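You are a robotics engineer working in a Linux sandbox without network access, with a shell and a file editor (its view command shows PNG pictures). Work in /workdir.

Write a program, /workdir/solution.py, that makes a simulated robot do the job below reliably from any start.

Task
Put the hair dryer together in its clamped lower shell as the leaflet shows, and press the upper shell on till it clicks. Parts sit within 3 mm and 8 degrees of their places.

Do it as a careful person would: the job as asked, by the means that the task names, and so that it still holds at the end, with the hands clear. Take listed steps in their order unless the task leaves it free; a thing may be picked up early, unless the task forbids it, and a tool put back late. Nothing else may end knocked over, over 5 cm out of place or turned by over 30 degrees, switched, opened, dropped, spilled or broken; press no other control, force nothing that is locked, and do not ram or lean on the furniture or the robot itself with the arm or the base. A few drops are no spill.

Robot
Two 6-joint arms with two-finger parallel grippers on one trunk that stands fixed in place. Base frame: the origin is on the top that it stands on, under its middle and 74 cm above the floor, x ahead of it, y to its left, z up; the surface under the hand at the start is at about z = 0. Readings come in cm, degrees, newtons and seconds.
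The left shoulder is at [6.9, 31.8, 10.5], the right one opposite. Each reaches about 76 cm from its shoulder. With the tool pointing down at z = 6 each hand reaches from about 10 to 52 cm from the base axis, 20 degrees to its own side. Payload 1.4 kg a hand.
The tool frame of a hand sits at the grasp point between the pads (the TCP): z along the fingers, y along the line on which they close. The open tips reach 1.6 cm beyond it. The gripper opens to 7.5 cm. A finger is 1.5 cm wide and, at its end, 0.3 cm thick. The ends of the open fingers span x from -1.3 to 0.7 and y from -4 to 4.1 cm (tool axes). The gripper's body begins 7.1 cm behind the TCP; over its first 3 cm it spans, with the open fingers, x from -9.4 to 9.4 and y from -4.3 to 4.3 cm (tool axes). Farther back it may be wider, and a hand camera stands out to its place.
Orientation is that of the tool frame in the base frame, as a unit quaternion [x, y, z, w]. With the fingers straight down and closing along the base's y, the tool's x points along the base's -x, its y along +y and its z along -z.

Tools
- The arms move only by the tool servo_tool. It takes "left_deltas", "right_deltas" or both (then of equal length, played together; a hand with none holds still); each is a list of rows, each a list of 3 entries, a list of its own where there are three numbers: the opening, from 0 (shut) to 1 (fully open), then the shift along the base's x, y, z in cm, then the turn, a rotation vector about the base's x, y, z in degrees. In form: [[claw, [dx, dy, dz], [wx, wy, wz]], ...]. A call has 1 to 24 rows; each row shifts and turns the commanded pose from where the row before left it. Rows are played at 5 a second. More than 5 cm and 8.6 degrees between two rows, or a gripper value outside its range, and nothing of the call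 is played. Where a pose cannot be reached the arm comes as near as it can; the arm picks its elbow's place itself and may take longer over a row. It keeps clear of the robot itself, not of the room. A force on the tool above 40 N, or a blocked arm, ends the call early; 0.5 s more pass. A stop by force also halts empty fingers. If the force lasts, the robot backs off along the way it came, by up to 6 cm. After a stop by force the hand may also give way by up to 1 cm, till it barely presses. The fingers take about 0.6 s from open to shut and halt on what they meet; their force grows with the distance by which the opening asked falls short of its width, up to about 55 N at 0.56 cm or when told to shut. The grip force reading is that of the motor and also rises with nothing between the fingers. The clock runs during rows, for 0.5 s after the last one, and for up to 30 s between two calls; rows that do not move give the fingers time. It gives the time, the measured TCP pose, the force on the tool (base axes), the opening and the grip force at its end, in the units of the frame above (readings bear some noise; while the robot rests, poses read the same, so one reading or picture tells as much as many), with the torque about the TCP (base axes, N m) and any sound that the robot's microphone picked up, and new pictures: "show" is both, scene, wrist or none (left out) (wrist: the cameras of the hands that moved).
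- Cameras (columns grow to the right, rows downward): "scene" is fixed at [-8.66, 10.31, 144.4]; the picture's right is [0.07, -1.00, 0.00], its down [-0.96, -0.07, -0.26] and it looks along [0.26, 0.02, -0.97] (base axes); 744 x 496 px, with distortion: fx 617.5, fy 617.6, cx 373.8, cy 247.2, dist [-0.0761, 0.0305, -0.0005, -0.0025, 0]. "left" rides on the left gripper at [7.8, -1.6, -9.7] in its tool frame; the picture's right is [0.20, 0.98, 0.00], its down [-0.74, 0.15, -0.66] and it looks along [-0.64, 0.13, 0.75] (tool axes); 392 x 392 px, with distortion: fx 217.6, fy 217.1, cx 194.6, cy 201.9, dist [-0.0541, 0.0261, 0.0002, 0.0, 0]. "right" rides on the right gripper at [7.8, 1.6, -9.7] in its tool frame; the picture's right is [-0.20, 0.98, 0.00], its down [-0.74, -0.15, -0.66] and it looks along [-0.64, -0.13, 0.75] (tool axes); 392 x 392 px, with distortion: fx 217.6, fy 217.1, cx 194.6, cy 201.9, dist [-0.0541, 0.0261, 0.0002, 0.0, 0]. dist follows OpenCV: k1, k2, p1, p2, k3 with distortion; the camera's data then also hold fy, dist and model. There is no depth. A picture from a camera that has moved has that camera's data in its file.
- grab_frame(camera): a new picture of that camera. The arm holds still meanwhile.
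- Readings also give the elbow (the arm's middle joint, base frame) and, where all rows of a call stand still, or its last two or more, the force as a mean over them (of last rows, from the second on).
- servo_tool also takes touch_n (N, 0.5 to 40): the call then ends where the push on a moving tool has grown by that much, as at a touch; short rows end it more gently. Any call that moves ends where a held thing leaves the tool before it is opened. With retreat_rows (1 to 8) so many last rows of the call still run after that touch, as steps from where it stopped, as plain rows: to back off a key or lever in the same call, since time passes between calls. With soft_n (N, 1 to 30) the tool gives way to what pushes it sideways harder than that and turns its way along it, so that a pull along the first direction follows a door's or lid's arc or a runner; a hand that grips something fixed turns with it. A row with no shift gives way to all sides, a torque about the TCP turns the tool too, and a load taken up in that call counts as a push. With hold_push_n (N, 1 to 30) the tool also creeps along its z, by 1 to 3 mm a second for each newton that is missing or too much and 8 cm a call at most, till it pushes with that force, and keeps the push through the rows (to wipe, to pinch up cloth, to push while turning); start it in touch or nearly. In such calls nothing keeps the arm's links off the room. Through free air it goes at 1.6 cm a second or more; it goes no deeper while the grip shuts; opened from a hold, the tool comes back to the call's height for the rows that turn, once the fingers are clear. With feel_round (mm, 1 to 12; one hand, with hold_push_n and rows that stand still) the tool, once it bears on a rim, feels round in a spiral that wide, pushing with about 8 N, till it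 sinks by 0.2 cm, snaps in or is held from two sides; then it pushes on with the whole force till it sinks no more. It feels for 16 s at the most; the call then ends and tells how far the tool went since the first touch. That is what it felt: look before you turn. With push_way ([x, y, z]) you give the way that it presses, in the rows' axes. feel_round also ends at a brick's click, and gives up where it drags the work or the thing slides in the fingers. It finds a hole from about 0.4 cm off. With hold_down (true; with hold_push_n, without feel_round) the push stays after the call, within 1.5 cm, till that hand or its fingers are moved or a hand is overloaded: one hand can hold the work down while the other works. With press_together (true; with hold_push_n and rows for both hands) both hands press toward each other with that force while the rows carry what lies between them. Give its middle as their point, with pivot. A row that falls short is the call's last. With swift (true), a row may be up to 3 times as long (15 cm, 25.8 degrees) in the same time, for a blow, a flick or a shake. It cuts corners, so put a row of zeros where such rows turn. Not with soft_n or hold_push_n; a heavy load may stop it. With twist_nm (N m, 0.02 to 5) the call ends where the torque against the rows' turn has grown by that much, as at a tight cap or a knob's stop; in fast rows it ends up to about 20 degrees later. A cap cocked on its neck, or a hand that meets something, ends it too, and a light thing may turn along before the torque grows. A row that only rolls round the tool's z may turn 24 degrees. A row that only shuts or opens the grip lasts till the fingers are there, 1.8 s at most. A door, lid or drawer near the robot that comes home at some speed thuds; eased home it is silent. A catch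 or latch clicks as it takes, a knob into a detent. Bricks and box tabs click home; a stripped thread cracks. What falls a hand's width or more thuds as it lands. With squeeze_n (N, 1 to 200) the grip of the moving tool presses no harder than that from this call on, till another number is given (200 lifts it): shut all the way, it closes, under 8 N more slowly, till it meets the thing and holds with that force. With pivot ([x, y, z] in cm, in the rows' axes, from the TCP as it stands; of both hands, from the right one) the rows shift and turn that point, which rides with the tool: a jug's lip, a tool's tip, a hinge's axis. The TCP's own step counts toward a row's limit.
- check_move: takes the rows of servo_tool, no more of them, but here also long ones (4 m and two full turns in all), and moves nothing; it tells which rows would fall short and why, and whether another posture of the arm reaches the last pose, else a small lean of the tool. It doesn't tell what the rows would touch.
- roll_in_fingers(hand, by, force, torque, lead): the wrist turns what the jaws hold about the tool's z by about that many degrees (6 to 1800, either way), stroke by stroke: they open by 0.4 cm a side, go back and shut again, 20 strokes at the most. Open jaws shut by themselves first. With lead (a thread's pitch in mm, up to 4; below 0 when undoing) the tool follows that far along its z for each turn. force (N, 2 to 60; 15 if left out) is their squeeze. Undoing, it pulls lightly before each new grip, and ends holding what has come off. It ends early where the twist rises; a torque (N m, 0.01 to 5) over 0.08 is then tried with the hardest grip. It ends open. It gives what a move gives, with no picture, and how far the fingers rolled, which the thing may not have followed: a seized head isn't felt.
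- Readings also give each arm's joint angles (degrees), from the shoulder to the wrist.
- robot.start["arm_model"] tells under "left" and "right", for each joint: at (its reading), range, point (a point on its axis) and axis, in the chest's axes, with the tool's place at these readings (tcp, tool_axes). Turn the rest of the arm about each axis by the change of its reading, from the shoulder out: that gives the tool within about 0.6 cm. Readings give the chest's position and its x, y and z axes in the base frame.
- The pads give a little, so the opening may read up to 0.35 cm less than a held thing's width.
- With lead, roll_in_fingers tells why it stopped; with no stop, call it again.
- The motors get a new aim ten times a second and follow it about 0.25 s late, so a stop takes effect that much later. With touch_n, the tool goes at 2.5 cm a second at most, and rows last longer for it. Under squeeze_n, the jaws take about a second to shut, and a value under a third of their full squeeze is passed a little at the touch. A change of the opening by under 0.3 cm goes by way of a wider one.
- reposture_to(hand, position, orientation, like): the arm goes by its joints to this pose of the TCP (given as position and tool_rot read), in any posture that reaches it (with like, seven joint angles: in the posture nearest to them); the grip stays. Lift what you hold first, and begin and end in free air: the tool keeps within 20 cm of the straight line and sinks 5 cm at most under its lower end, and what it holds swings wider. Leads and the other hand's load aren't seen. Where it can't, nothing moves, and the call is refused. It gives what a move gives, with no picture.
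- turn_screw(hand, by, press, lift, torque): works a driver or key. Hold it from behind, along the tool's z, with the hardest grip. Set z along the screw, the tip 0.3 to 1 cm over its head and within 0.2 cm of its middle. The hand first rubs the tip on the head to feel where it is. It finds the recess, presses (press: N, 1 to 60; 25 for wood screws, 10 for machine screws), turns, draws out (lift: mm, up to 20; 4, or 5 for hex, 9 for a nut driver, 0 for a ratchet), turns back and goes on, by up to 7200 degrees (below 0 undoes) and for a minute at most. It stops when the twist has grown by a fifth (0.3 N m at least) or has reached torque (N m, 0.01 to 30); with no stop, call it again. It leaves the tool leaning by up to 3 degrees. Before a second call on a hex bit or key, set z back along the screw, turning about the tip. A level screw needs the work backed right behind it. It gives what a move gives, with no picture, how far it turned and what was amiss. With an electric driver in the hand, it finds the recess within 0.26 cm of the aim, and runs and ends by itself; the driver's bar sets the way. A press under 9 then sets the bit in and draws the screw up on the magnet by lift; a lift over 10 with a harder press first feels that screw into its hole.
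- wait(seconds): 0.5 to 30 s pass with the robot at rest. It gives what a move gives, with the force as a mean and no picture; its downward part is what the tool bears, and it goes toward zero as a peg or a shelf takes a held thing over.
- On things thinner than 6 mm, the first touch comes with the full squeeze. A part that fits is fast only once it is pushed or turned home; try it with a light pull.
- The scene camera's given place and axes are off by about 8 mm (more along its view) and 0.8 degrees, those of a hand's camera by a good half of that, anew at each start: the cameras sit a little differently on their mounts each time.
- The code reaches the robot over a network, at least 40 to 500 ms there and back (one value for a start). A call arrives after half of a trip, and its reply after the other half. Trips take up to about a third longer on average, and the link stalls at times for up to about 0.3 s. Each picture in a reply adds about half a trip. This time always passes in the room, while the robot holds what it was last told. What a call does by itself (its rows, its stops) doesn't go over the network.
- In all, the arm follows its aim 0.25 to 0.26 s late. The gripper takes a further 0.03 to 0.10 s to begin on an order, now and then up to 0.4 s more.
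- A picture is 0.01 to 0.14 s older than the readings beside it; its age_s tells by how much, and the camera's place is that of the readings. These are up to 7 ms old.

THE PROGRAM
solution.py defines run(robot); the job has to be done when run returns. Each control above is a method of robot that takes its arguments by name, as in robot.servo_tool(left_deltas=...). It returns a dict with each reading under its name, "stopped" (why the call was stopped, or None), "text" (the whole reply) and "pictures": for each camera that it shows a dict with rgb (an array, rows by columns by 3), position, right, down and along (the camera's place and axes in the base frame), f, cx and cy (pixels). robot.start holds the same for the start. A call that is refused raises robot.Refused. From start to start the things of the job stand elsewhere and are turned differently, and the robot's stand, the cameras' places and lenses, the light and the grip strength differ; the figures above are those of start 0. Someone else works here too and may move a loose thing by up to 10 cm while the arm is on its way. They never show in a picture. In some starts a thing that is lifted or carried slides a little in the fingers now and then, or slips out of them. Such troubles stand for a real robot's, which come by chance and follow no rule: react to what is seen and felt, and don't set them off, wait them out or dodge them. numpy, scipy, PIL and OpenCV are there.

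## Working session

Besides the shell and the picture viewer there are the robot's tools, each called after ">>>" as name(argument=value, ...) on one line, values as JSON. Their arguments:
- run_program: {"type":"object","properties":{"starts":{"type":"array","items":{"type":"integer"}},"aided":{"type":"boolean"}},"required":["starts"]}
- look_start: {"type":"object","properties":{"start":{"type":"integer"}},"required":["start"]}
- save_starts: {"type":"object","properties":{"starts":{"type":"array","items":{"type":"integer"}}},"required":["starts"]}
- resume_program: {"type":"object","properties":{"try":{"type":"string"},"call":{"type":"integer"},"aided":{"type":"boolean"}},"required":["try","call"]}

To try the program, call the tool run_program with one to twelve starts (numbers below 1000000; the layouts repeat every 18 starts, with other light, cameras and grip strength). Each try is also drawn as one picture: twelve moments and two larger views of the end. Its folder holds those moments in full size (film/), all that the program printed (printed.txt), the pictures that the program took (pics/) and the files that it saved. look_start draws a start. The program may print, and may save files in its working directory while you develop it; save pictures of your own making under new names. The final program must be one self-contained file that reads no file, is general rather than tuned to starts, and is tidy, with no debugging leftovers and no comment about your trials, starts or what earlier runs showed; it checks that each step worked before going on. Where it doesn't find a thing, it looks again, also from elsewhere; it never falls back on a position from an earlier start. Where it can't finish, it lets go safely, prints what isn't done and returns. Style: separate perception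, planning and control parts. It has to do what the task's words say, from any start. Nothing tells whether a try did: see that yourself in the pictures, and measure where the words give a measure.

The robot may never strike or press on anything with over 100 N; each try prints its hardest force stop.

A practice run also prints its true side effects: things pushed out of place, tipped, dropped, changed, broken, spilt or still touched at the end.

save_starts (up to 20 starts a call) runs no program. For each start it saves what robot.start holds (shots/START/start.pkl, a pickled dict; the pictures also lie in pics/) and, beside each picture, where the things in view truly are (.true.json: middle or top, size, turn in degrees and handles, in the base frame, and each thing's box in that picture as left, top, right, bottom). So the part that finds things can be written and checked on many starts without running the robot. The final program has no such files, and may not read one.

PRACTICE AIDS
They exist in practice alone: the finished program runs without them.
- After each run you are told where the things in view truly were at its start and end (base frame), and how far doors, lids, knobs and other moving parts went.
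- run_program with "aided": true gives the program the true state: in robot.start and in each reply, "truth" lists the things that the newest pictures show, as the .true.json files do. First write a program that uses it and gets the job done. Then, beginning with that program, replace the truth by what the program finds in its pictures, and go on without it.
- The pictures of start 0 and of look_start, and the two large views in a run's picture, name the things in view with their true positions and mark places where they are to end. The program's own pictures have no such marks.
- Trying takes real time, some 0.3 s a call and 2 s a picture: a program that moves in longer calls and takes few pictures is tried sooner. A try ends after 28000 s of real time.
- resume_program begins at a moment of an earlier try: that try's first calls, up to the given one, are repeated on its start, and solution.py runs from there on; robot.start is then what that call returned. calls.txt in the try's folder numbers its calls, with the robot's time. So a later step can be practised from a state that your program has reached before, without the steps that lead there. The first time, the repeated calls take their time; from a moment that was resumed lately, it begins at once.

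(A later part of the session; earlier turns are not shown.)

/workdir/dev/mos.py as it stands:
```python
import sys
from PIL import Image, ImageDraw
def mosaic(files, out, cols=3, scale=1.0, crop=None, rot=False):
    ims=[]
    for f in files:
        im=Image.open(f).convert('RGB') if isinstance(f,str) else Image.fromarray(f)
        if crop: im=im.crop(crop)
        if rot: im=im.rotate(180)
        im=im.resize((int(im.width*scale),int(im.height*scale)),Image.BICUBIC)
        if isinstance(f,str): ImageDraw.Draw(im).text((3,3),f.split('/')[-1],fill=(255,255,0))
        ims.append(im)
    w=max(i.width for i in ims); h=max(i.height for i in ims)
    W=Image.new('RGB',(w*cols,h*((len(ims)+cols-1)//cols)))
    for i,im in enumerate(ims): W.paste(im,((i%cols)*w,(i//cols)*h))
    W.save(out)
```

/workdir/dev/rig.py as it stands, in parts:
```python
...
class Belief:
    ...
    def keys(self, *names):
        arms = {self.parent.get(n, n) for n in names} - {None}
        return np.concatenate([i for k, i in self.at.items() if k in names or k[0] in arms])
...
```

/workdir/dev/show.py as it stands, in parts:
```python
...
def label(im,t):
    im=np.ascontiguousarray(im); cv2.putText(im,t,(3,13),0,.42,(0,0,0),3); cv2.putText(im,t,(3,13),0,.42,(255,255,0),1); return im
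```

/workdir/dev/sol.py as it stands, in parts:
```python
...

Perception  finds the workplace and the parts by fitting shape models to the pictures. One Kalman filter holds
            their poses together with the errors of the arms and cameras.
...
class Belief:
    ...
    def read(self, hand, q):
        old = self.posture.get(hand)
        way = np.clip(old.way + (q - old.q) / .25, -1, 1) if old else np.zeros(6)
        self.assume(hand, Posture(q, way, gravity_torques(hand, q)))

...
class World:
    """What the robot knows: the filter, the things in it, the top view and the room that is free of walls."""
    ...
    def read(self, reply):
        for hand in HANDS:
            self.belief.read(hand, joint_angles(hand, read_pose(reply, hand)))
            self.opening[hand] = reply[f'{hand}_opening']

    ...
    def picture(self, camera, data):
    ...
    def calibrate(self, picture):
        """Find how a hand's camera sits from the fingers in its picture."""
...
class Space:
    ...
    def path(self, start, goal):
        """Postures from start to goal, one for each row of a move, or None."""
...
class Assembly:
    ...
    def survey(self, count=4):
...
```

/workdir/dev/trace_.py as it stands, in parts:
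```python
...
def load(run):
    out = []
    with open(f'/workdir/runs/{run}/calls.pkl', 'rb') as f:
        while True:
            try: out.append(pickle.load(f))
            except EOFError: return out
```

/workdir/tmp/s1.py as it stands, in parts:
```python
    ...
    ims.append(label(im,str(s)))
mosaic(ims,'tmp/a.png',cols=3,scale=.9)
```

>>> run_program(starts=[0,3,5,8,9,11,13,15], aided=true)

```text
start 0: the program ran to its end; ended at 146 s after 55 calls; force stops 0; side effects: none; picture: runs/008_start0/film.png
truly, at the start (base frame, cm): nozzle grille middle [31.5, 39.0, 3.0], turned -90.0 degrees; lint filter middle [32.5, 44.0, 4.1], turned -90.0 degrees; intake grille middle [32.5, 49.0, 4.1], turned -90.0 degrees; heater coil middle [17.3, 35.2, 2.6], turned 167.0 degrees; fan motor middle [27.3, 25.6, 4.2], turned 53.0 degrees; cool-air button middle [21.3, -23.7, 1.6], turned -49.0 degrees; heat switch middle [18.8, 17.1, 1.6], turned 27.0 degrees; speed switch middle [24.0, 9.9, 1.6], turned 33.0 degrees; capacitor middle [48.2, 7.5, 1.1], turned -162.0 degrees; cord sleeve middle [23.3, -31.4, 1.2], turned 174.0 degrees; upper dryer shell middle [55.4, -22.1, 2.2], turned 62.0 degrees; clean sled middle [30.0, 91.0, 1.6], turned -90.0 degrees; taped drive lid middle [42.1, 87.0, 2.5], turned -90.0 degrees
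truly, at the end (base frame, cm): lint filter middle [32.5, 44.0, 4.1], turned -90.0 degrees; intake grille middle [32.5, 49.0, 4.1], turned -90.0 degrees; heater coil middle [17.3, 35.2, 2.6], turned 167.0 degrees; fan motor middle [27.3, 25.6, 4.2], turned 53.0 degrees; cool-air button middle [21.3, -23.7, 1.6], turned -49.0 degrees; heat switch middle [18.8, 17.1, 1.6], turned 27.0 degrees; speed switch middle [24.0, 9.9, 1.6], turned 33.0 degrees; capacitor middle [48.2, 7.5, 1.1], turned -162.0 degrees; cord sleeve middle [23.3, -31.4, 1.2], turned 174.0 degrees; upper dryer shell middle [55.4, -22.1, 2.2], turned 62.0 degrees; leaflet middle [61.8, 17.8, 13.3], turned -91.0 degrees
known ['lower shell', 'rack'] 3
assumed leaflet
known ['lower shell', 'rack', 'leaflet'] 23
VIEW 26 left heater coil 2.37 [ 17. -33.  32. -14.   3.  19.]
VIEW 28 left heater coil 2.97 [ 36.  -4.  23.  -6.  -1. -54.]
VIEW 30 left fan motor 2.33 [ 32.   1.  22.  -9. -43.  -4.]
VIEW 32 left lint filter 2.31 [ 59.  12.   6. -16. -41.   1.]
VIEW 35 right cool-air button 2.33 [ 25. -13.  29. -19. -11.   3.]
VIEW 37 right cool-air button 3.14 [  21.  -31.   41.  -22.  -16. -101.]
VIEW 40 left heat switch 2.34 [-20. -16.  32. -22. -17.  -1.]
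VIEW 43 right heat switch 2.89 [ 71.  33. -28. -27.  -2.   6.]
VIEW 45 right speed switch 2.18 [ 70.  43. -43. -12. -13.  -1.]
VIEW 48 left capacitor 2.6 [-19.  22.  -5. -50. -12.  32.]
VIEW 51 right cord sleeve 2.32 [ -0. -33.  39. -28.   4. -10.]
VIEW 53 right upper shell 2.49 [  2.  16. -18. -24.  11. -19.]
VIEW 55 right upper shell 3.61 [  14.   15.  -16.  -30.  -10. -105.]
calls 55 cpu 11 s robot time None MB 273

start 3: the program ran to its end; ended at 127 s after 54 calls; force stops 0; side effects: none; picture: runs/008_start3/film.png
truly, at the start (base frame, cm): nozzle grille middle [31.5, 29.0, 3.0], turned -90.0 degrees; lint filter middle [32.5, 34.0, 4.1], turned -90.0 degrees; intake grille middle [32.5, 39.0, 4.1], turned -90.0 degrees; heater coil middle [58.8, 39.3, 2.6], turned -152.0 degrees; fan motor middle [35.1, 48.3, 3.6], turned -72.0 degrees; cool-air button middle [40.9, 1.4, 1.6], turned 32.0 degrees; heat switch middle [15.3, -42.5, 1.6], turned 168.0 degrees; speed switch middle [55.0, -13.9, 1.6], turned 51.0 degrees; capacitor middle [44.6, -6.9, 1.1], turned -20.0 degrees; cord sleeve middle [41.4, -44.9, 1.2], turned -86.0 degrees; upper dryer shell middle [40.1, -25.5, 2.2], turned -90.0 degrees; leaflet middle [60.4, 10.7, 13.3], turned -91.0 degrees
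truly, at the end (base frame, cm): nozzle grille middle [31.5, 29.0, 3.0], turned -90.0 degrees; lint filter middle [32.5, 34.0, 4.1], turned -90.0 degrees; intake grille middle [32.5, 39.0, 4.1], turned -90.0 degrees; heater coil middle [58.8, 39.3, 2.6], turned -152.0 degrees; fan motor middle [35.1, 48.3, 3.6], turned -72.0 degrees; cool-air button middle [40.9, 1.4, 1.6], turned 32.0 degrees; heat switch middle [15.3, -42.5, 1.6], turned 168.0 degrees; speed switch middle [55.0, -13.9, 1.6], turned 51.0 degrees; capacitor middle [44.6, -6.9, 1.1], turned -20.0 degrees; cord sleeve middle [41.4, -44.9, 1.2], turned -86.0 degrees; upper dryer shell middle [40.1, -25.5, 2.2], turned -90.0 degrees; leaflet middle [60.4, 10.7, 13.3], turned -91.0 degrees
known ['lower shell', 'rack'] 3
assumed leaflet
known ['lower shell', 'rack', 'leaflet'] 23
VIEW 26 left heater coil 2.56 [  8.  36. -34. -32.  12. -10.]
VIEW 28 left heater coil 3.29 [ 14.  44. -43. -23.  -4.  71.]
VIEW 30 left fan motor 2.5 [ 44.  24. -22.  -6.  -4.  46.]
VIEW 32 left lint filter 2.44 [ 40.  10.   7. -16. -35.  20.]
VIEW 35 right cool-air button 2.61 [ 29.  19.   2. -54.  29.  -8.]
VIEW 38 left cool-air button 2.7 [-41.  25. -12. -32.  -9. -24.]
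VIEW 41 right heat switch 2.5 [-35. -30.  37. -21. -17. -25.]
VIEW 43 right heat switch 3.26 [-27. -22.  38. -14. -14.  63.]
VIEW 45 right speed switch 3.03 [ 11.  40. -39. -25.  20.  27.]
VIEW 47 right capacitor 2.31 [ 30.  46. -48. -12.   7.   0.]
VIEW 49 right cord sleeve 2.39 [-14.  30. -22. -17.  -1.   8.]
VIEW 51 right upper shell 2.63 [ 3. -4.  1. -5.  9. 57.]
VIEW 54 left upper shell 3.11 [-35.  37. -15. -50. -50.  69.]
calls 54 cpu 11 s robot time None MB 216

start 5: the program ran to its end; ended at 112 s after 53 calls; force stops 0; side effects: none; picture: runs/008_start5/film.png
truly, at the start (base frame, cm): nozzle grille middle [31.5, 39.0, 3.0], turned -90.0 degrees; lint filter middle [32.5, 44.0, 4.1], turned -90.0 degrees; intake grille middle [32.5, 49.0, 4.1], turned -90.0 degrees; heater coil middle [20.8, 58.3, 2.6], turned -60.0 degrees; fan motor middle [59.2, 54.9, 3.6], turned 96.0 degrees; cool-air button middle [28.4, 6.9, 1.6], turned 131.0 degrees; heat switch middle [28.5, -30.7, 1.7], turned 138.0 degrees; speed switch middle [41.1, 9.6, 1.6], turned -124.0 degrees; capacitor middle [31.2, 25.9, 1.7], turned -91.0 degrees; cord sleeve middle [15.2, -17.3, 1.2], turned -29.0 degrees; upper dryer shell middle [41.1, -16.6, 2.2], turned -89.0 degrees; clean sled middle [30.0, 91.0, 1.6], turned -90.0 degrees; taped drive lid middle [42.1, 87.0, 2.5], turned -90.0 degrees
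truly, at the end (base frame, cm): nozzle grille middle [31.5, 39.0, 3.0], turned -90.0 degrees; lint filter middle [32.5, 44.0, 4.1], turned -90.0 degrees; intake grille middle [32.5, 49.0, 4.1], turned -90.0 degrees; heater coil middle [20.8, 58.3, 2.6], turned -60.0 degrees; fan motor middle [59.2, 54.9, 3.6], turned 96.0 degrees; cool-air button middle [28.4, 6.9, 1.6], turned 131.0 degrees; heat switch middle [28.5, -30.7, 1.7], turned 138.0 degrees; cord sleeve middle [15.2, -17.3, 1.2], turned -29.0 degrees; upper dryer shell middle [41.1, -16.6, 2.2], turned -89.0 degrees; leaflet middle [59.4, 17.9, 13.3], turned -97.0 degrees
known ['lower shell', 'rack', 'leaflet'] 3
known ['lower shell', 'rack', 'leaflet'] 21
VIEW 25 left heater coil 2.43 [ 71.  -3.  13. -29. -15.   2.]
VIEW 27 left heater coil 3.0 [ 92.  28.  -8.  -8. -26.  72.]
VIEW 29 left fan motor 2.64 [ 42.  41. -30. -45. -35.  62.]
VIEW 31 left lint filter 2.55 [ 16.  18. -11.  -9.   4.   9.]
VIEW 33 left cool-air button 2.36 [-42.  29. -20.  -8.   3.  -9.]
VIEW 36 right cool-air button 2.85 [ 35.  27.  -5. -36.  38. -25.]
VIEW 38 right heat switch 2.45 [  6.   0.  15. -18.  -6.  -3.]
VIEW 40 right heat switch 3.5 [  4.  11.   8. -11.  -9. -63.]
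VIEW 43 left speed switch 2.28 [-28.  19.  -5. -32.  -7.   2.]
VIEW 45 left capacitor 2.24 [  5.   8.  10. -19.  -5.  -1.]
VIEW 48 right cord sleeve 2.35 [ 24. -21.  34. -19.  16.  -9.]
VIEW 50 right upper shell 2.41 [ 17.  -6.  -5. -13.  15.  -8.]
VIEW 53 left upper shell 3.11 [-43.  27. -32. -24. -13. -17.]
calls 53 cpu 10 s robot time None MB 201

start 8: the program ran to its end; ended at 143 s after 58 calls; force stops 0; side effects: none; picture: runs/008_start8/film.png
truly, at the start (base frame, cm): nozzle grille middle [31.5, 39.0, 3.0], turned -90.0 degrees; lint filter middle [32.5, 44.0, 4.1], turned -90.0 degrees; intake grille middle [32.5, 49.0, 4.1], turned -90.0 degrees; heater coil middle [57.9, 52.5, 2.6], turned -144.0 degrees; fan motor middle [16.2, 24.5, 3.6], turned -25.0 degrees; cool-air button middle [18.6, 5.1, 1.6], turned -31.0 degrees; heat switch middle [49.1, 8.4, 1.6], turned -74.0 degrees; capacitor middle [27.7, -33.2, 1.1], turned 134.0 degrees; cord sleeve middle [23.8, -14.3, 1.2], turned 134.0 degrees; upper dryer shell middle [49.0, -21.7, 2.2], turned 15.0 degrees; taped drive lid middle [42.1, 87.0, 2.5], turned -90.0 degrees
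truly, at the end (base frame, cm): nozzle grille middle [31.5, 39.0, 3.0], turned -90.0 degrees; lint filter middle [32.5, 44.0, 4.1], turned -90.0 degrees; intake grille middle [32.5, 49.0, 4.1], turned -90.0 degrees; heater coil middle [57.9, 52.5, 2.6], turned -144.0 degrees; fan motor middle [16.2, 24.5, 3.6], turned -25.0 degrees; cool-air button middle [18.6, 5.1, 1.6], turned -31.0 degrees; heat switch middle [49.1, 8.4, 1.6], turned -74.0 degrees; speed switch middle [35.7, 3.8, 1.6], turned 146.0 degrees; capacitor middle [27.7, -33.2, 1.1], turned 134.0 degrees; cord sleeve middle [23.8, -14.3, 1.2], turned 134.0 degrees; upper dryer shell middle [49.0, -21.7, 2.2], turned 15.0 degrees; leaflet middle [61.7, 20.2, 13.3], turned -90.0 degrees
known ['lower shell', 'rack'] 3
assumed leaflet
known ['lower shell', 'rack', 'leaflet'] 23
VIEW 26 left heater coil 2.65 [ 27.  38. -37. -34.  -9.  15.]
VIEW 28 left heater coil 3.05 [ 28.  45. -43. -30. -14. -86.]
VIEW 32 right fan motor 2.74 [ 71.  32. -29. -38.  15. -15.]
VIEW 36 left lint filter 2.33 [ 27.   1.   9. -16.   5.  -3.]
VIEW 38 left cool-air button 2.36 [-43.  15.   3. -16. -12.  -7.]
VIEW 41 right cool-air button 2.56 [ 71.  19.  -5. -24.   4.   6.]
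VIEW 44 left heat switch 2.58 [-15.  22.  -9. -41. -15.   4.]
VIEW 47 right heat switch 2.95 [ 33.  48. -44. -36.  26. -10.]
VIEW 49 right speed switch 2.29 [ 43.  46. -50.  -8.   7. -12.]
VIEW 51 right capacitor 2.54 [  7.  14.   7. -12.  -1.  11.]
VIEW 53 right cord sleeve 2.3 [ 49.  15.   1. -12.   1.  -8.]
VIEW 55 right upper shell 2.34 [ 27.  12. -12. -15. -32.  10.]
VIEW 58 left upper shell 3.47 [ -45.   41.  -52.  -30.  -10. -115.]
calls 58 cpu 10 s robot time None MB 202

start 9: the program ran to its end; ended at 41 s after 16 calls; force stops 0; side effects: none; picture: runs/008_start9/film.png
truly, at the start (base frame, cm): nozzle grille middle [21.0, 1.5, 3.0], turned 0.0 degrees; lint filter middle [16.0, 2.5, 4.1], turned 0.0 degrees; intake grille middle [11.0, 2.5, 4.1], turned 0.0 degrees; heater coil middle [16.4, 22.8, 2.6], turned 65.0 degrees; fan motor middle [23.1, -13.4, 3.6], turned 96.0 degrees; cool-air button middle [59.3, -17.2, 1.6], turned -42.0 degrees; heat switch middle [44.9, -14.9, 1.6], turned -133.0 degrees; speed switch middle [55.3, 0.0, 1.6], turned 4.0 degrees; capacitor middle [62.3, 9.7, 1.1], turned 115.0 degrees; cord sleeve middle [56.5, 17.9, 1.2], turned 39.0 degrees; upper dryer shell middle [84.9, 15.0, 2.2], turned 136.0 degrees; leaflet middle [43.3, 33.8, 13.3], turned -3.0 degrees
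truly, at the end (base frame, cm): nozzle grille middle [21.0, 1.5, 3.0], turned 0.0 degrees; lint filter middle [16.0, 2.5, 4.1], turned 0.0 degrees; intake grille middle [11.0, 2.5, 4.1], turned 0.0 degrees; heater coil middle [16.4, 22.8, 2.6], turned 65.0 degrees; fan motor middle [23.1, -13.4, 3.6], turned 96.0 degrees; cool-air button middle [59.3, -17.2, 1.6], turned -42.0 degrees; heat switch middle [44.9, -14.9, 1.6], turned -133.0 degrees; speed switch middle [55.3, 0.0, 1.6], turned 4.0 degrees; capacitor middle [62.3, 9.7, 1.1], turned 115.0 degrees; cord sleeve middle [56.5, 17.9, 1.2], turned 39.0 degrees; upper dryer shell middle [84.9, 15.0, 2.2], turned 136.0 degrees; leaflet middle [43.3, 33.8, 13.3], turned -3.0 degrees
known ['lower shell', 'rack'] 3
assumed leaflet
Traceback (most recent call last):
  File "/workdir/dev/trace_.py", line 22, in drive
    try: getattr(drivers, name)(S, tap, arg)
         ~~~~~~~~~~~~~~~~~~~~~~^^^^^^^^^^^^^
  File "/workdir/dev/drivers.py", line 9, in survey
    cheat(); job.survey(); print('known', [t.name for t in w.known], tap.n); cheat()
             ~~~~~~~~~~^^
  File "/workdir/dev/v/sol_012018.py", line 1601, in survey
    self.arm(hand).travel(q, (5., 2.6)[k % 2])
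    ~~~~~~~~~~~~~~~~~~~~~^^^^^^^^^^^^^^^^^^^^^
  File "/workdir/dev/v/sol_012018.py", line 1528, in travel
    raise Setback(f'no clear path for the {self.hand} hand')
sol_012018.Setback: no clear path for the right hand
calls 16 cpu 7 s robot time None MB 223

start 11: the program ran to its end; ended at 131 s after 56 calls; force stops 0; side effects: none; picture: runs/008_start11/film.png
truly, at the start (base frame, cm): nozzle grille middle [26.5, 44.0, 3.0], turned -90.0 degrees; lint filter middle [27.5, 49.0, 4.1], turned -90.0 degrees; intake grille middle [27.5, 54.0, 4.1], turned -90.0 degrees; heater coil middle [21.1, 62.9, 2.6], turned -4.0 degrees; fan motor middle [31.7, 67.5, 3.6], turned -96.0 degrees; cool-air button middle [33.2, 4.7, 1.6], turned 65.0 degrees; heat switch middle [37.1, 4.7, 1.6], turned 8.0 degrees; speed switch middle [44.7, 28.4, 1.6], turned -129.0 degrees; capacitor middle [31.9, -16.8, 1.4], turned -101.0 degrees; cord sleeve middle [31.6, 10.4, 1.2], turned -153.0 degrees; upper dryer shell middle [51.3, -12.5, 2.1], turned -74.0 degrees; clean sled middle [25.0, 96.0, 1.6], turned -90.0 degrees; taped drive lid middle [37.1, 92.0, 2.5], turned -90.0 degrees
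truly, at the end (base frame, cm): nozzle grille middle [26.5, 44.0, 3.0], turned -90.0 degrees; lint filter middle [27.5, 49.0, 4.1], turned -90.0 degrees; intake grille middle [27.5, 54.0, 4.1], turned -90.0 degrees; heater coil middle [21.1, 62.9, 2.6], turned -4.0 degrees; fan motor middle [31.7, 67.5, 3.6], turned -96.0 degrees; cool-air button middle [33.2, 4.7, 1.6], turned 65.0 degrees; heat switch middle [37.1, 4.7, 1.6], turned 8.0 degrees; speed switch middle [44.7, 28.4, 1.6], turned -129.0 degrees; capacitor middle [31.9, -16.8, 1.4], turned -101.0 degrees; cord sleeve middle [31.6, 10.4, 1.2], turned -153.0 degrees; upper dryer shell middle [51.3, -12.5, 2.1], turned -74.0 degrees; leaflet middle [57.4, 22.0, 13.3], turned -90.0 degrees
known ['lower shell', 'rack'] 3
assumed leaflet
known ['lower shell', 'rack', 'leaflet'] 22
VIEW 26 left heater coil 2.48 [ 74.  23. -17. -14.  -4.  -3.]
VIEW 28 left heater coil 3.04 [ 55.  21.  -9. -14.  20.  88.]
VIEW 30 left fan motor 2.44 [ 54.  31. -35. -12.  15.  69.]
VIEW 32 left lint filter 2.42 [ 47.  22. -16.  -5. -11.  22.]
VIEW 35 right cool-air button 2.4 [ 54.  21.  -9. -40.   4.  -5.]
VIEW 38 left cool-air button 2.71 [-40.  11.   6. -33.  -8. -24.]
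VIEW 40 left heat switch 2.31 [-28.  31. -22. -21. -14. -17.]
VIEW 43 right heat switch 2.62 [ 48.  36. -30. -24.  10.   6.]
VIEW 46 left speed switch 2.25 [  2.  11.   4. -38.  -2.  -4.]
VIEW 49 right capacitor 2.26 [ 27.  -3.  19. -34.   7.   5.]
VIEW 51 right cord sleeve 2.37 [ 48.  29. -18. -38.  23.  -2.]
VIEW 53 right upper shell 2.4 [ 11.  11. -12. -25.  12. -16.]
VIEW 56 left upper shell 3.3 [-45.  27. -29. -34.  14. -57.]
calls 56 cpu 10 s robot time None MB 200

start 13: the program ran to its end; ended at 157 s after 59 calls; force stops 0; side effects: none; picture: runs/008_start13/film.png
truly, at the start (base frame, cm): nozzle grille middle [26.5, 29.0, 3.0], turned -90.0 degrees; lint filter middle [27.5, 34.0, 4.1], turned -90.0 degrees; intake grille middle [27.5, 39.0, 4.1], turned -90.0 degrees; heater coil middle [28.3, 15.4, 3.2], turned 124.0 degrees; fan motor middle [17.0, 44.0, 3.6], turned -65.0 degrees; cool-air button middle [16.7, -22.4, 1.6], turned 71.0 degrees; heat switch middle [15.5, -1.3, 1.6], turned 173.0 degrees; speed switch middle [16.0, -27.3, 1.6], turned -41.0 degrees; capacitor middle [41.3, -37.6, 1.4], turned 94.0 degrees; cord sleeve middle [15.7, -35.0, 1.2], turned -141.0 degrees; upper dryer shell middle [35.1, -25.5, 2.2], turned -90.0 degrees; leaflet middle [55.9, 19.4, 13.3], turned -94.0 degrees
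truly, at the end (base frame, cm): lint filter middle [27.5, 34.0, 4.1], turned -90.0 degrees; intake grille middle [27.5, 39.0, 4.1], turned -90.0 degrees; heater coil middle [28.3, 15.4, 3.2], turned 124.0 degrees; fan motor middle [17.0, 44.0, 3.6], turned -65.0 degrees; cool-air button middle [16.7, -22.4, 1.6], turned 71.0 degrees; heat switch middle [15.5, -1.3, 1.6], turned 173.0 degrees; speed switch middle [16.0, -27.3, 1.6], turned -41.0 degrees; capacitor middle [41.3, -37.6, 1.4], turned 94.0 degrees; cord sleeve middle [15.7, -35.0, 1.2], turned -141.0 degrees; upper dryer shell middle [35.1, -25.5, 2.2], turned -90.0 degrees; leaflet middle [55.9, 19.4, 13.3], turned -94.0 degrees
known ['lower shell', 'rack'] 3
assumed leaflet
known ['lower shell', 'rack', 'leaflet'] 22
VIEW 25 left heater coil 2.33 [ -7.   5.   8. -13. -33. -10.]
VIEW 28 right heater coil 2.84 [ 56.  39. -47. -14.  16.   6.]
VIEW 31 left fan motor 2.28 [ 30. -21.  22. -10.   6.   2.]
VIEW 33 left lint filter 2.25 [ 46.  -8.  20. -11. -25.   8.]
VIEW 36 right cool-air button 2.41 [ 20.  -9.  25.  -8.   1. -12.]
VIEW 40 left cool-air button 3.29 [-68.  23.  -6. -53. -24.  -7.]
VIEW 44 right heat switch 2.36 [ 60.  -7.  23. -36.  22.  -1.]
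VIEW 47 left heat switch 2.47 [-53.  -1.  19. -36. -18.   2.]
VIEW 50 right speed switch 2.36 [ 14. -18.  33.  -9.   1. -18.]
VIEW 52 right capacitor 2.39 [ -5.  15.  -2. -28.  -6.  -9.]
VIEW 54 right cord sleeve 2.55 [-35. -12.  27.  -9.  10. -19.]
VIEW 56 right upper shell 2.23 [-42. -25.  23. -10.  36. -22.]
VIEW 59 left upper shell 3.13 [-61.  39. -50. -20.   6. -27.]
calls 59 cpu 10 s robot time None MB 219

start 15: the program ran to its end; ended at 140 s after 58 calls; force stops 0; side effects: none; picture: runs/008_start15/film.png
truly, at the start (base frame, cm): nozzle grille middle [31.5, 39.0, 3.0], turned -90.0 degrees; lint filter middle [32.5, 44.0, 4.1], turned -90.0 degrees; intake grille middle [32.5, 49.0, 4.1], turned -90.0 degrees; heater coil middle [50.0, 18.5, 2.6], turned 64.0 degrees; fan motor middle [25.9, 58.7, 3.6], turned -161.0 degrees; cool-air button middle [17.3, -8.5, 1.6], turned 38.0 degrees; heat switch middle [45.1, -13.8, 1.9], turned -101.0 degrees; capacitor middle [26.3, -16.4, 1.1], turned -69.0 degrees; cord sleeve middle [25.0, 3.4, 1.2], turned -118.0 degrees; upper dryer shell middle [51.2, -29.4, 2.2], turned 94.0 degrees; leaflet middle [62.4, 17.0, 13.3], turned -90.0 degrees
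truly, at the end (base frame, cm): nozzle grille middle [31.5, 39.0, 3.0], turned -90.0 degrees; lint filter middle [32.5, 44.0, 4.1], turned -90.0 degrees; intake grille middle [32.5, 49.0, 4.1], turned -90.0 degrees; heater coil middle [50.0, 18.5, 2.6], turned 64.0 degrees; fan motor middle [25.9, 58.7, 3.6], turned -161.0 degrees; cool-air button middle [17.3, -8.5, 1.6], turned 38.0 degrees; heat switch middle [45.1, -13.8, 1.9], turned -101.0 degrees; speed switch middle [25.8, 9.4, 1.6], turned 109.0 degrees; capacitor middle [26.3, -16.4, 1.1], turned -69.0 degrees; upper dryer shell middle [51.2, -29.4, 2.2], turned 94.0 degrees; leaflet middle [62.4, 17.0, 13.3], turned -90.0 degrees
known ['lower shell', 'rack'] 3
assumed leaflet
known ['lower shell', 'rack', 'leaflet'] 22
VIEW 25 left heater coil 2.44 [ -6.  24. -16. -23.   0.  31.]
VIEW 27 left heater coil 3.38 [-18.  21.  -8. -31.   1. -89.]
VIEW 29 left fan motor 2.56 [ 43.  17. -14.  -7.   2. -44.]
VIEW 31 left lint filter 2.27 [ 16.  18. -10.  -5.   5.   0.]
VIEW 34 right cool-air button 2.37 [ 54.   2.  16. -22.   4.  10.]
VIEW 37 left cool-air button 2.64 [-72.  17.  -0. -29.   9.  13.]
VIEW 40 right heat switch 2.39 [ 18.  19.  -6. -36.   5.   8.]
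VIEW 42 right heat switch 2.98 [ 24.  19.  -5. -30. -13. -92.]
VIEW 45 left speed switch 2.36 [-48.  11.   2. -20.   1.  -8.]
VIEW 48 right capacitor 2.29 [ 17. -15.  31. -35.  11.  -2.]
VIEW 51 left cord sleeve 2.38 [-44.   4.  12. -29.  -3.   6.]
VIEW 54 right upper shell 2.43 [ -7.   0.  -2. -30.  16. -16.]
VIEW 58 left upper shell 3.65 [-54.  36. -25. -61.   6. -89.]
calls 58 cpu 11 s robot time None MB 286
```

```bash
cd /workdir && sort -k7 -n tmp/mem.log | head -2; cat > dev/replay.py <<'E'
import sys,re; sys.path.insert(0,'/workdir/dev')
import sol as S, numpy as np, trace_
from mos import mosaic
from show import *
np.set_printoptions(precision=2, suppress=True, linewidth=190)
NAMES={'upper shell':'upper dryer shell'}
PART={p.name:p for p in S.PARTS}
def yaw(T): return np.degrees(np.arctan2(T[1,0]-T[0,1],T[0,0]+T[1,1]))
def replay(run):
    """world, survey pictures, close views {call: (part name, picture)}, truth"""
    C=trace_.load(run); w=S.World(C[0][2]); truth={}
    tags={int(m[1]):m[2] for m in re.finditer(r'VIEW (\d+) \w+ (.*?) \d\.\d',open(f'/workdir/runs/{run}/printed.txt').read())}
    views={}
    for n,(name,kw,r) in enumerate(C):
        for t in r.get('truth',[]): truth[t['name']]=t
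        if 'left_position' in r: w.read(r)
        for cam,p in r.get('pictures',{}).items():
            pic=w.picture(cam,p); pic.n=n
            if n in tags: views[n]=(tags[n],pic); continue
            if cam!='scene': pic.ok=w.calibrate(pic)
            if cam=='scene' or n: w.survey.append(pic)
    return w,views,truth
E
cat > tmp/s2.py <<'E'
import sys; sys.path.insert(0,'dev')
from replay import *
ims=[]
for s in sys.argv[1:]:
    w,views,truth=replay(f'008_start{s}')
    ims+=[label(p.raw.copy(),f'{s} {p.n} {p.camera} {p.ok} {p.table}') for p in w.survey if p.camera!='scene']
mosaic(ims,'tmp/a.png',cols=8,scale=.62)
E
rm -f tmp/a.png; python tmp/s2.py 0 3 11 15
```

```text
Mem:            3984        1388        2395          13         420        2596
Mem:            3984        1375        2395          13         434        2609
```

View /workdir/tmp/a.png

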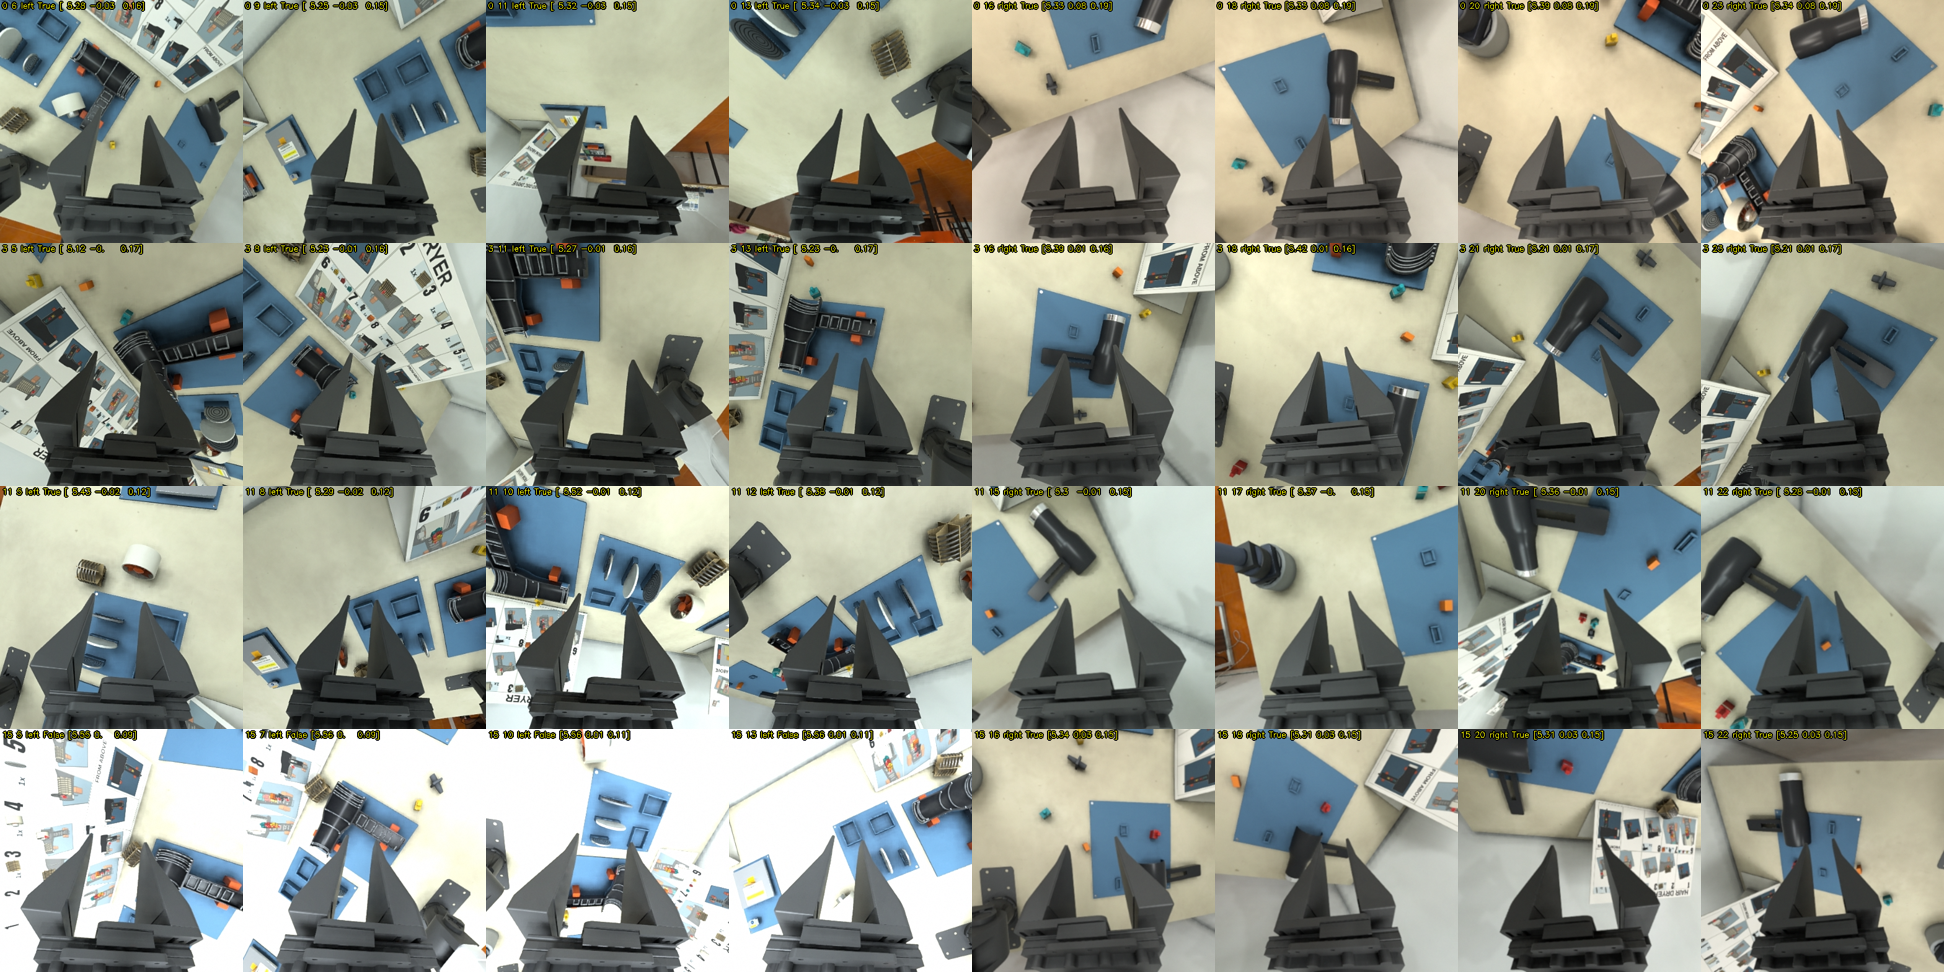

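```bash
cd /workdir && cat > tmp/s3.py <<'E'
import sys,pickle; sys.path.insert(0,'dev')
from replay import *
ims=[]
for s in (0,3,5,8,9,11,13,15):
    C=trace_.load(f'008_start{s}')
    for cam in ('left','right','scene'):
        P=[r['pictures'][cam]['rgb'] for _,_,r in C if cam in r.get('pictures',{})]
        print(s,cam,'mean',[int(p.mean()) for p in P[:9]],'p85',[int(np.percentile(p[...,1],85)) for p in P[:9]],'palm',[int(np.median(p[345:365,170:230])) for p in P[:7]])
        if s==15 and cam=='left': ims+=[P[0]]+P[5:]
print(C[0][2]['pictures']['left'].keys())
mosaic(ims[:12],'tmp/a.png',cols=4,scale=1.1)
E
rm -f tmp/a.png; python tmp/s3.py
```

```text
0 left mean [139, 129, 131, 142, 123, 120, 123, 116, 141] p85 [195, 204, 195, 209, 214, 205, 194, 192, 214] palm [48, 59, 38, 47, 45, 57, 46]
0 right mean [134, 153, 148, 148, 138, 143, 135, 127, 136] p85 [197, 210, 211, 219, 211, 208, 203, 193, 203] palm [67, 68, 63, 64, 73, 57, 63]
0 scene mean [153, 151] p85 [211, 210] palm [214, 215]
3 left mean [92, 110, 137, 117, 117, 154, 127, 135, 119] p85 [174, 190, 220, 198, 187, 231, 198, 202, 195] palm [61, 44, 67, 49, 59, 58, 47]
3 right mean [116, 138, 149, 117, 122, 132, 147, 122, 144] p85 [185, 224, 232, 191, 190, 226, 208, 186, 220] palm [39, 44, 48, 26, 33, 30, 24]
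3 scene mean [131, 135] p85 [173, 173] palm [145, 155]
5 left mean [111, 98, 94, 110, 104, 100, 108, 111, 90] p85 [166, 154, 158, 169, 168, 157, 164, 162, 165] palm [43, 40, 38, 52, 42, 30, 42]
5 right mean [106, 126, 108, 122, 126, 125, 112, 107, 108] p85 [171, 197, 190, 195, 198, 206, 176, 175, 172] palm [28, 72, 39, 70, 67, 33, 25]
5 scene mean [125, 123] p85 [170, 172] palm [154, 224]
8 left mean [140, 132, 128, 137, 121, 141, 128, 126, 121] p85 [200, 210, 197, 213, 190, 205, 181, 201, 195] palm [25, 65, 40, 56, 49, 23, 25]
8 right mean [101, 124, 126, 120, 119, 99, 117, 112, 117] p85 [160, 201, 176, 190, 179, 186, 176, 190, 198] palm [46, 73, 48, 57, 51, 35, 36]
8 scene mean [152, 156] p85 [204, 201] palm [166, 166]
9 left mean [137, 146, 133, 131, 119] p85 [239, 241, 225, 224, 208] palm [68, 82, 72, 71, 83]
9 right mean [120, 123] p85 [188, 196] palm [25, 47]
9 scene mean [127, 127] p85 [173, 175] palm [161, 168]
11 left mean [154, 162, 138, 153, 143, 143, 124, 134, 128] p85 [229, 232, 205, 254, 219, 221, 221, 216, 208] palm [69, 73, 55, 64, 61, 47, 50]
11 right mean [130, 145, 139, 117, 134, 128, 125, 137, 131] p85 [196, 224, 215, 210, 201, 217, 218, 222, 231] palm [64, 76, 83, 55, 65, 52, 52]
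11 scene mean [140, 138] p85 [197, 194] palm [190, 233]
13 left mean [88, 111, 136, 122, 111, 87, 111, 103, 90] p85 [159, 178, 198, 186, 173, 162, 181, 168, 145] palm [45, 48, 65, 56, 38, 32, 35]
13 right mean [103, 123, 106, 110, 116, 99, 115, 116, 118] p85 [178, 205, 186, 184, 196, 202, 200, 198, 208] palm [53, 72, 41, 45, 53, 43, 48]
13 scene mean [108, 106] p85 [156, 153] palm [55, 55]
15 left mean [144, 190, 187, 196, 197, 150, 159, 190, 173] p85 [254, 255, 255, 255, 255, 255, 255, 255, 255] palm [72, 75, 63, 93, 84, 49, 55]
15 right mean [120, 140, 140, 137, 128, 133, 121, 123, 134] p85 [185, 209, 203, 211, 191, 210, 204, 190, 212] palm [63, 57, 64, 50, 51, 52, 50]
15 scene mean [151, 150] p85 [197, 194] palm [194, 195]
dict_keys(['position', 'right', 'down', 'along', 'f', 'cx', 'cy', 'fy', 'dist', 'model', 'age_s', 'rgb'])
```

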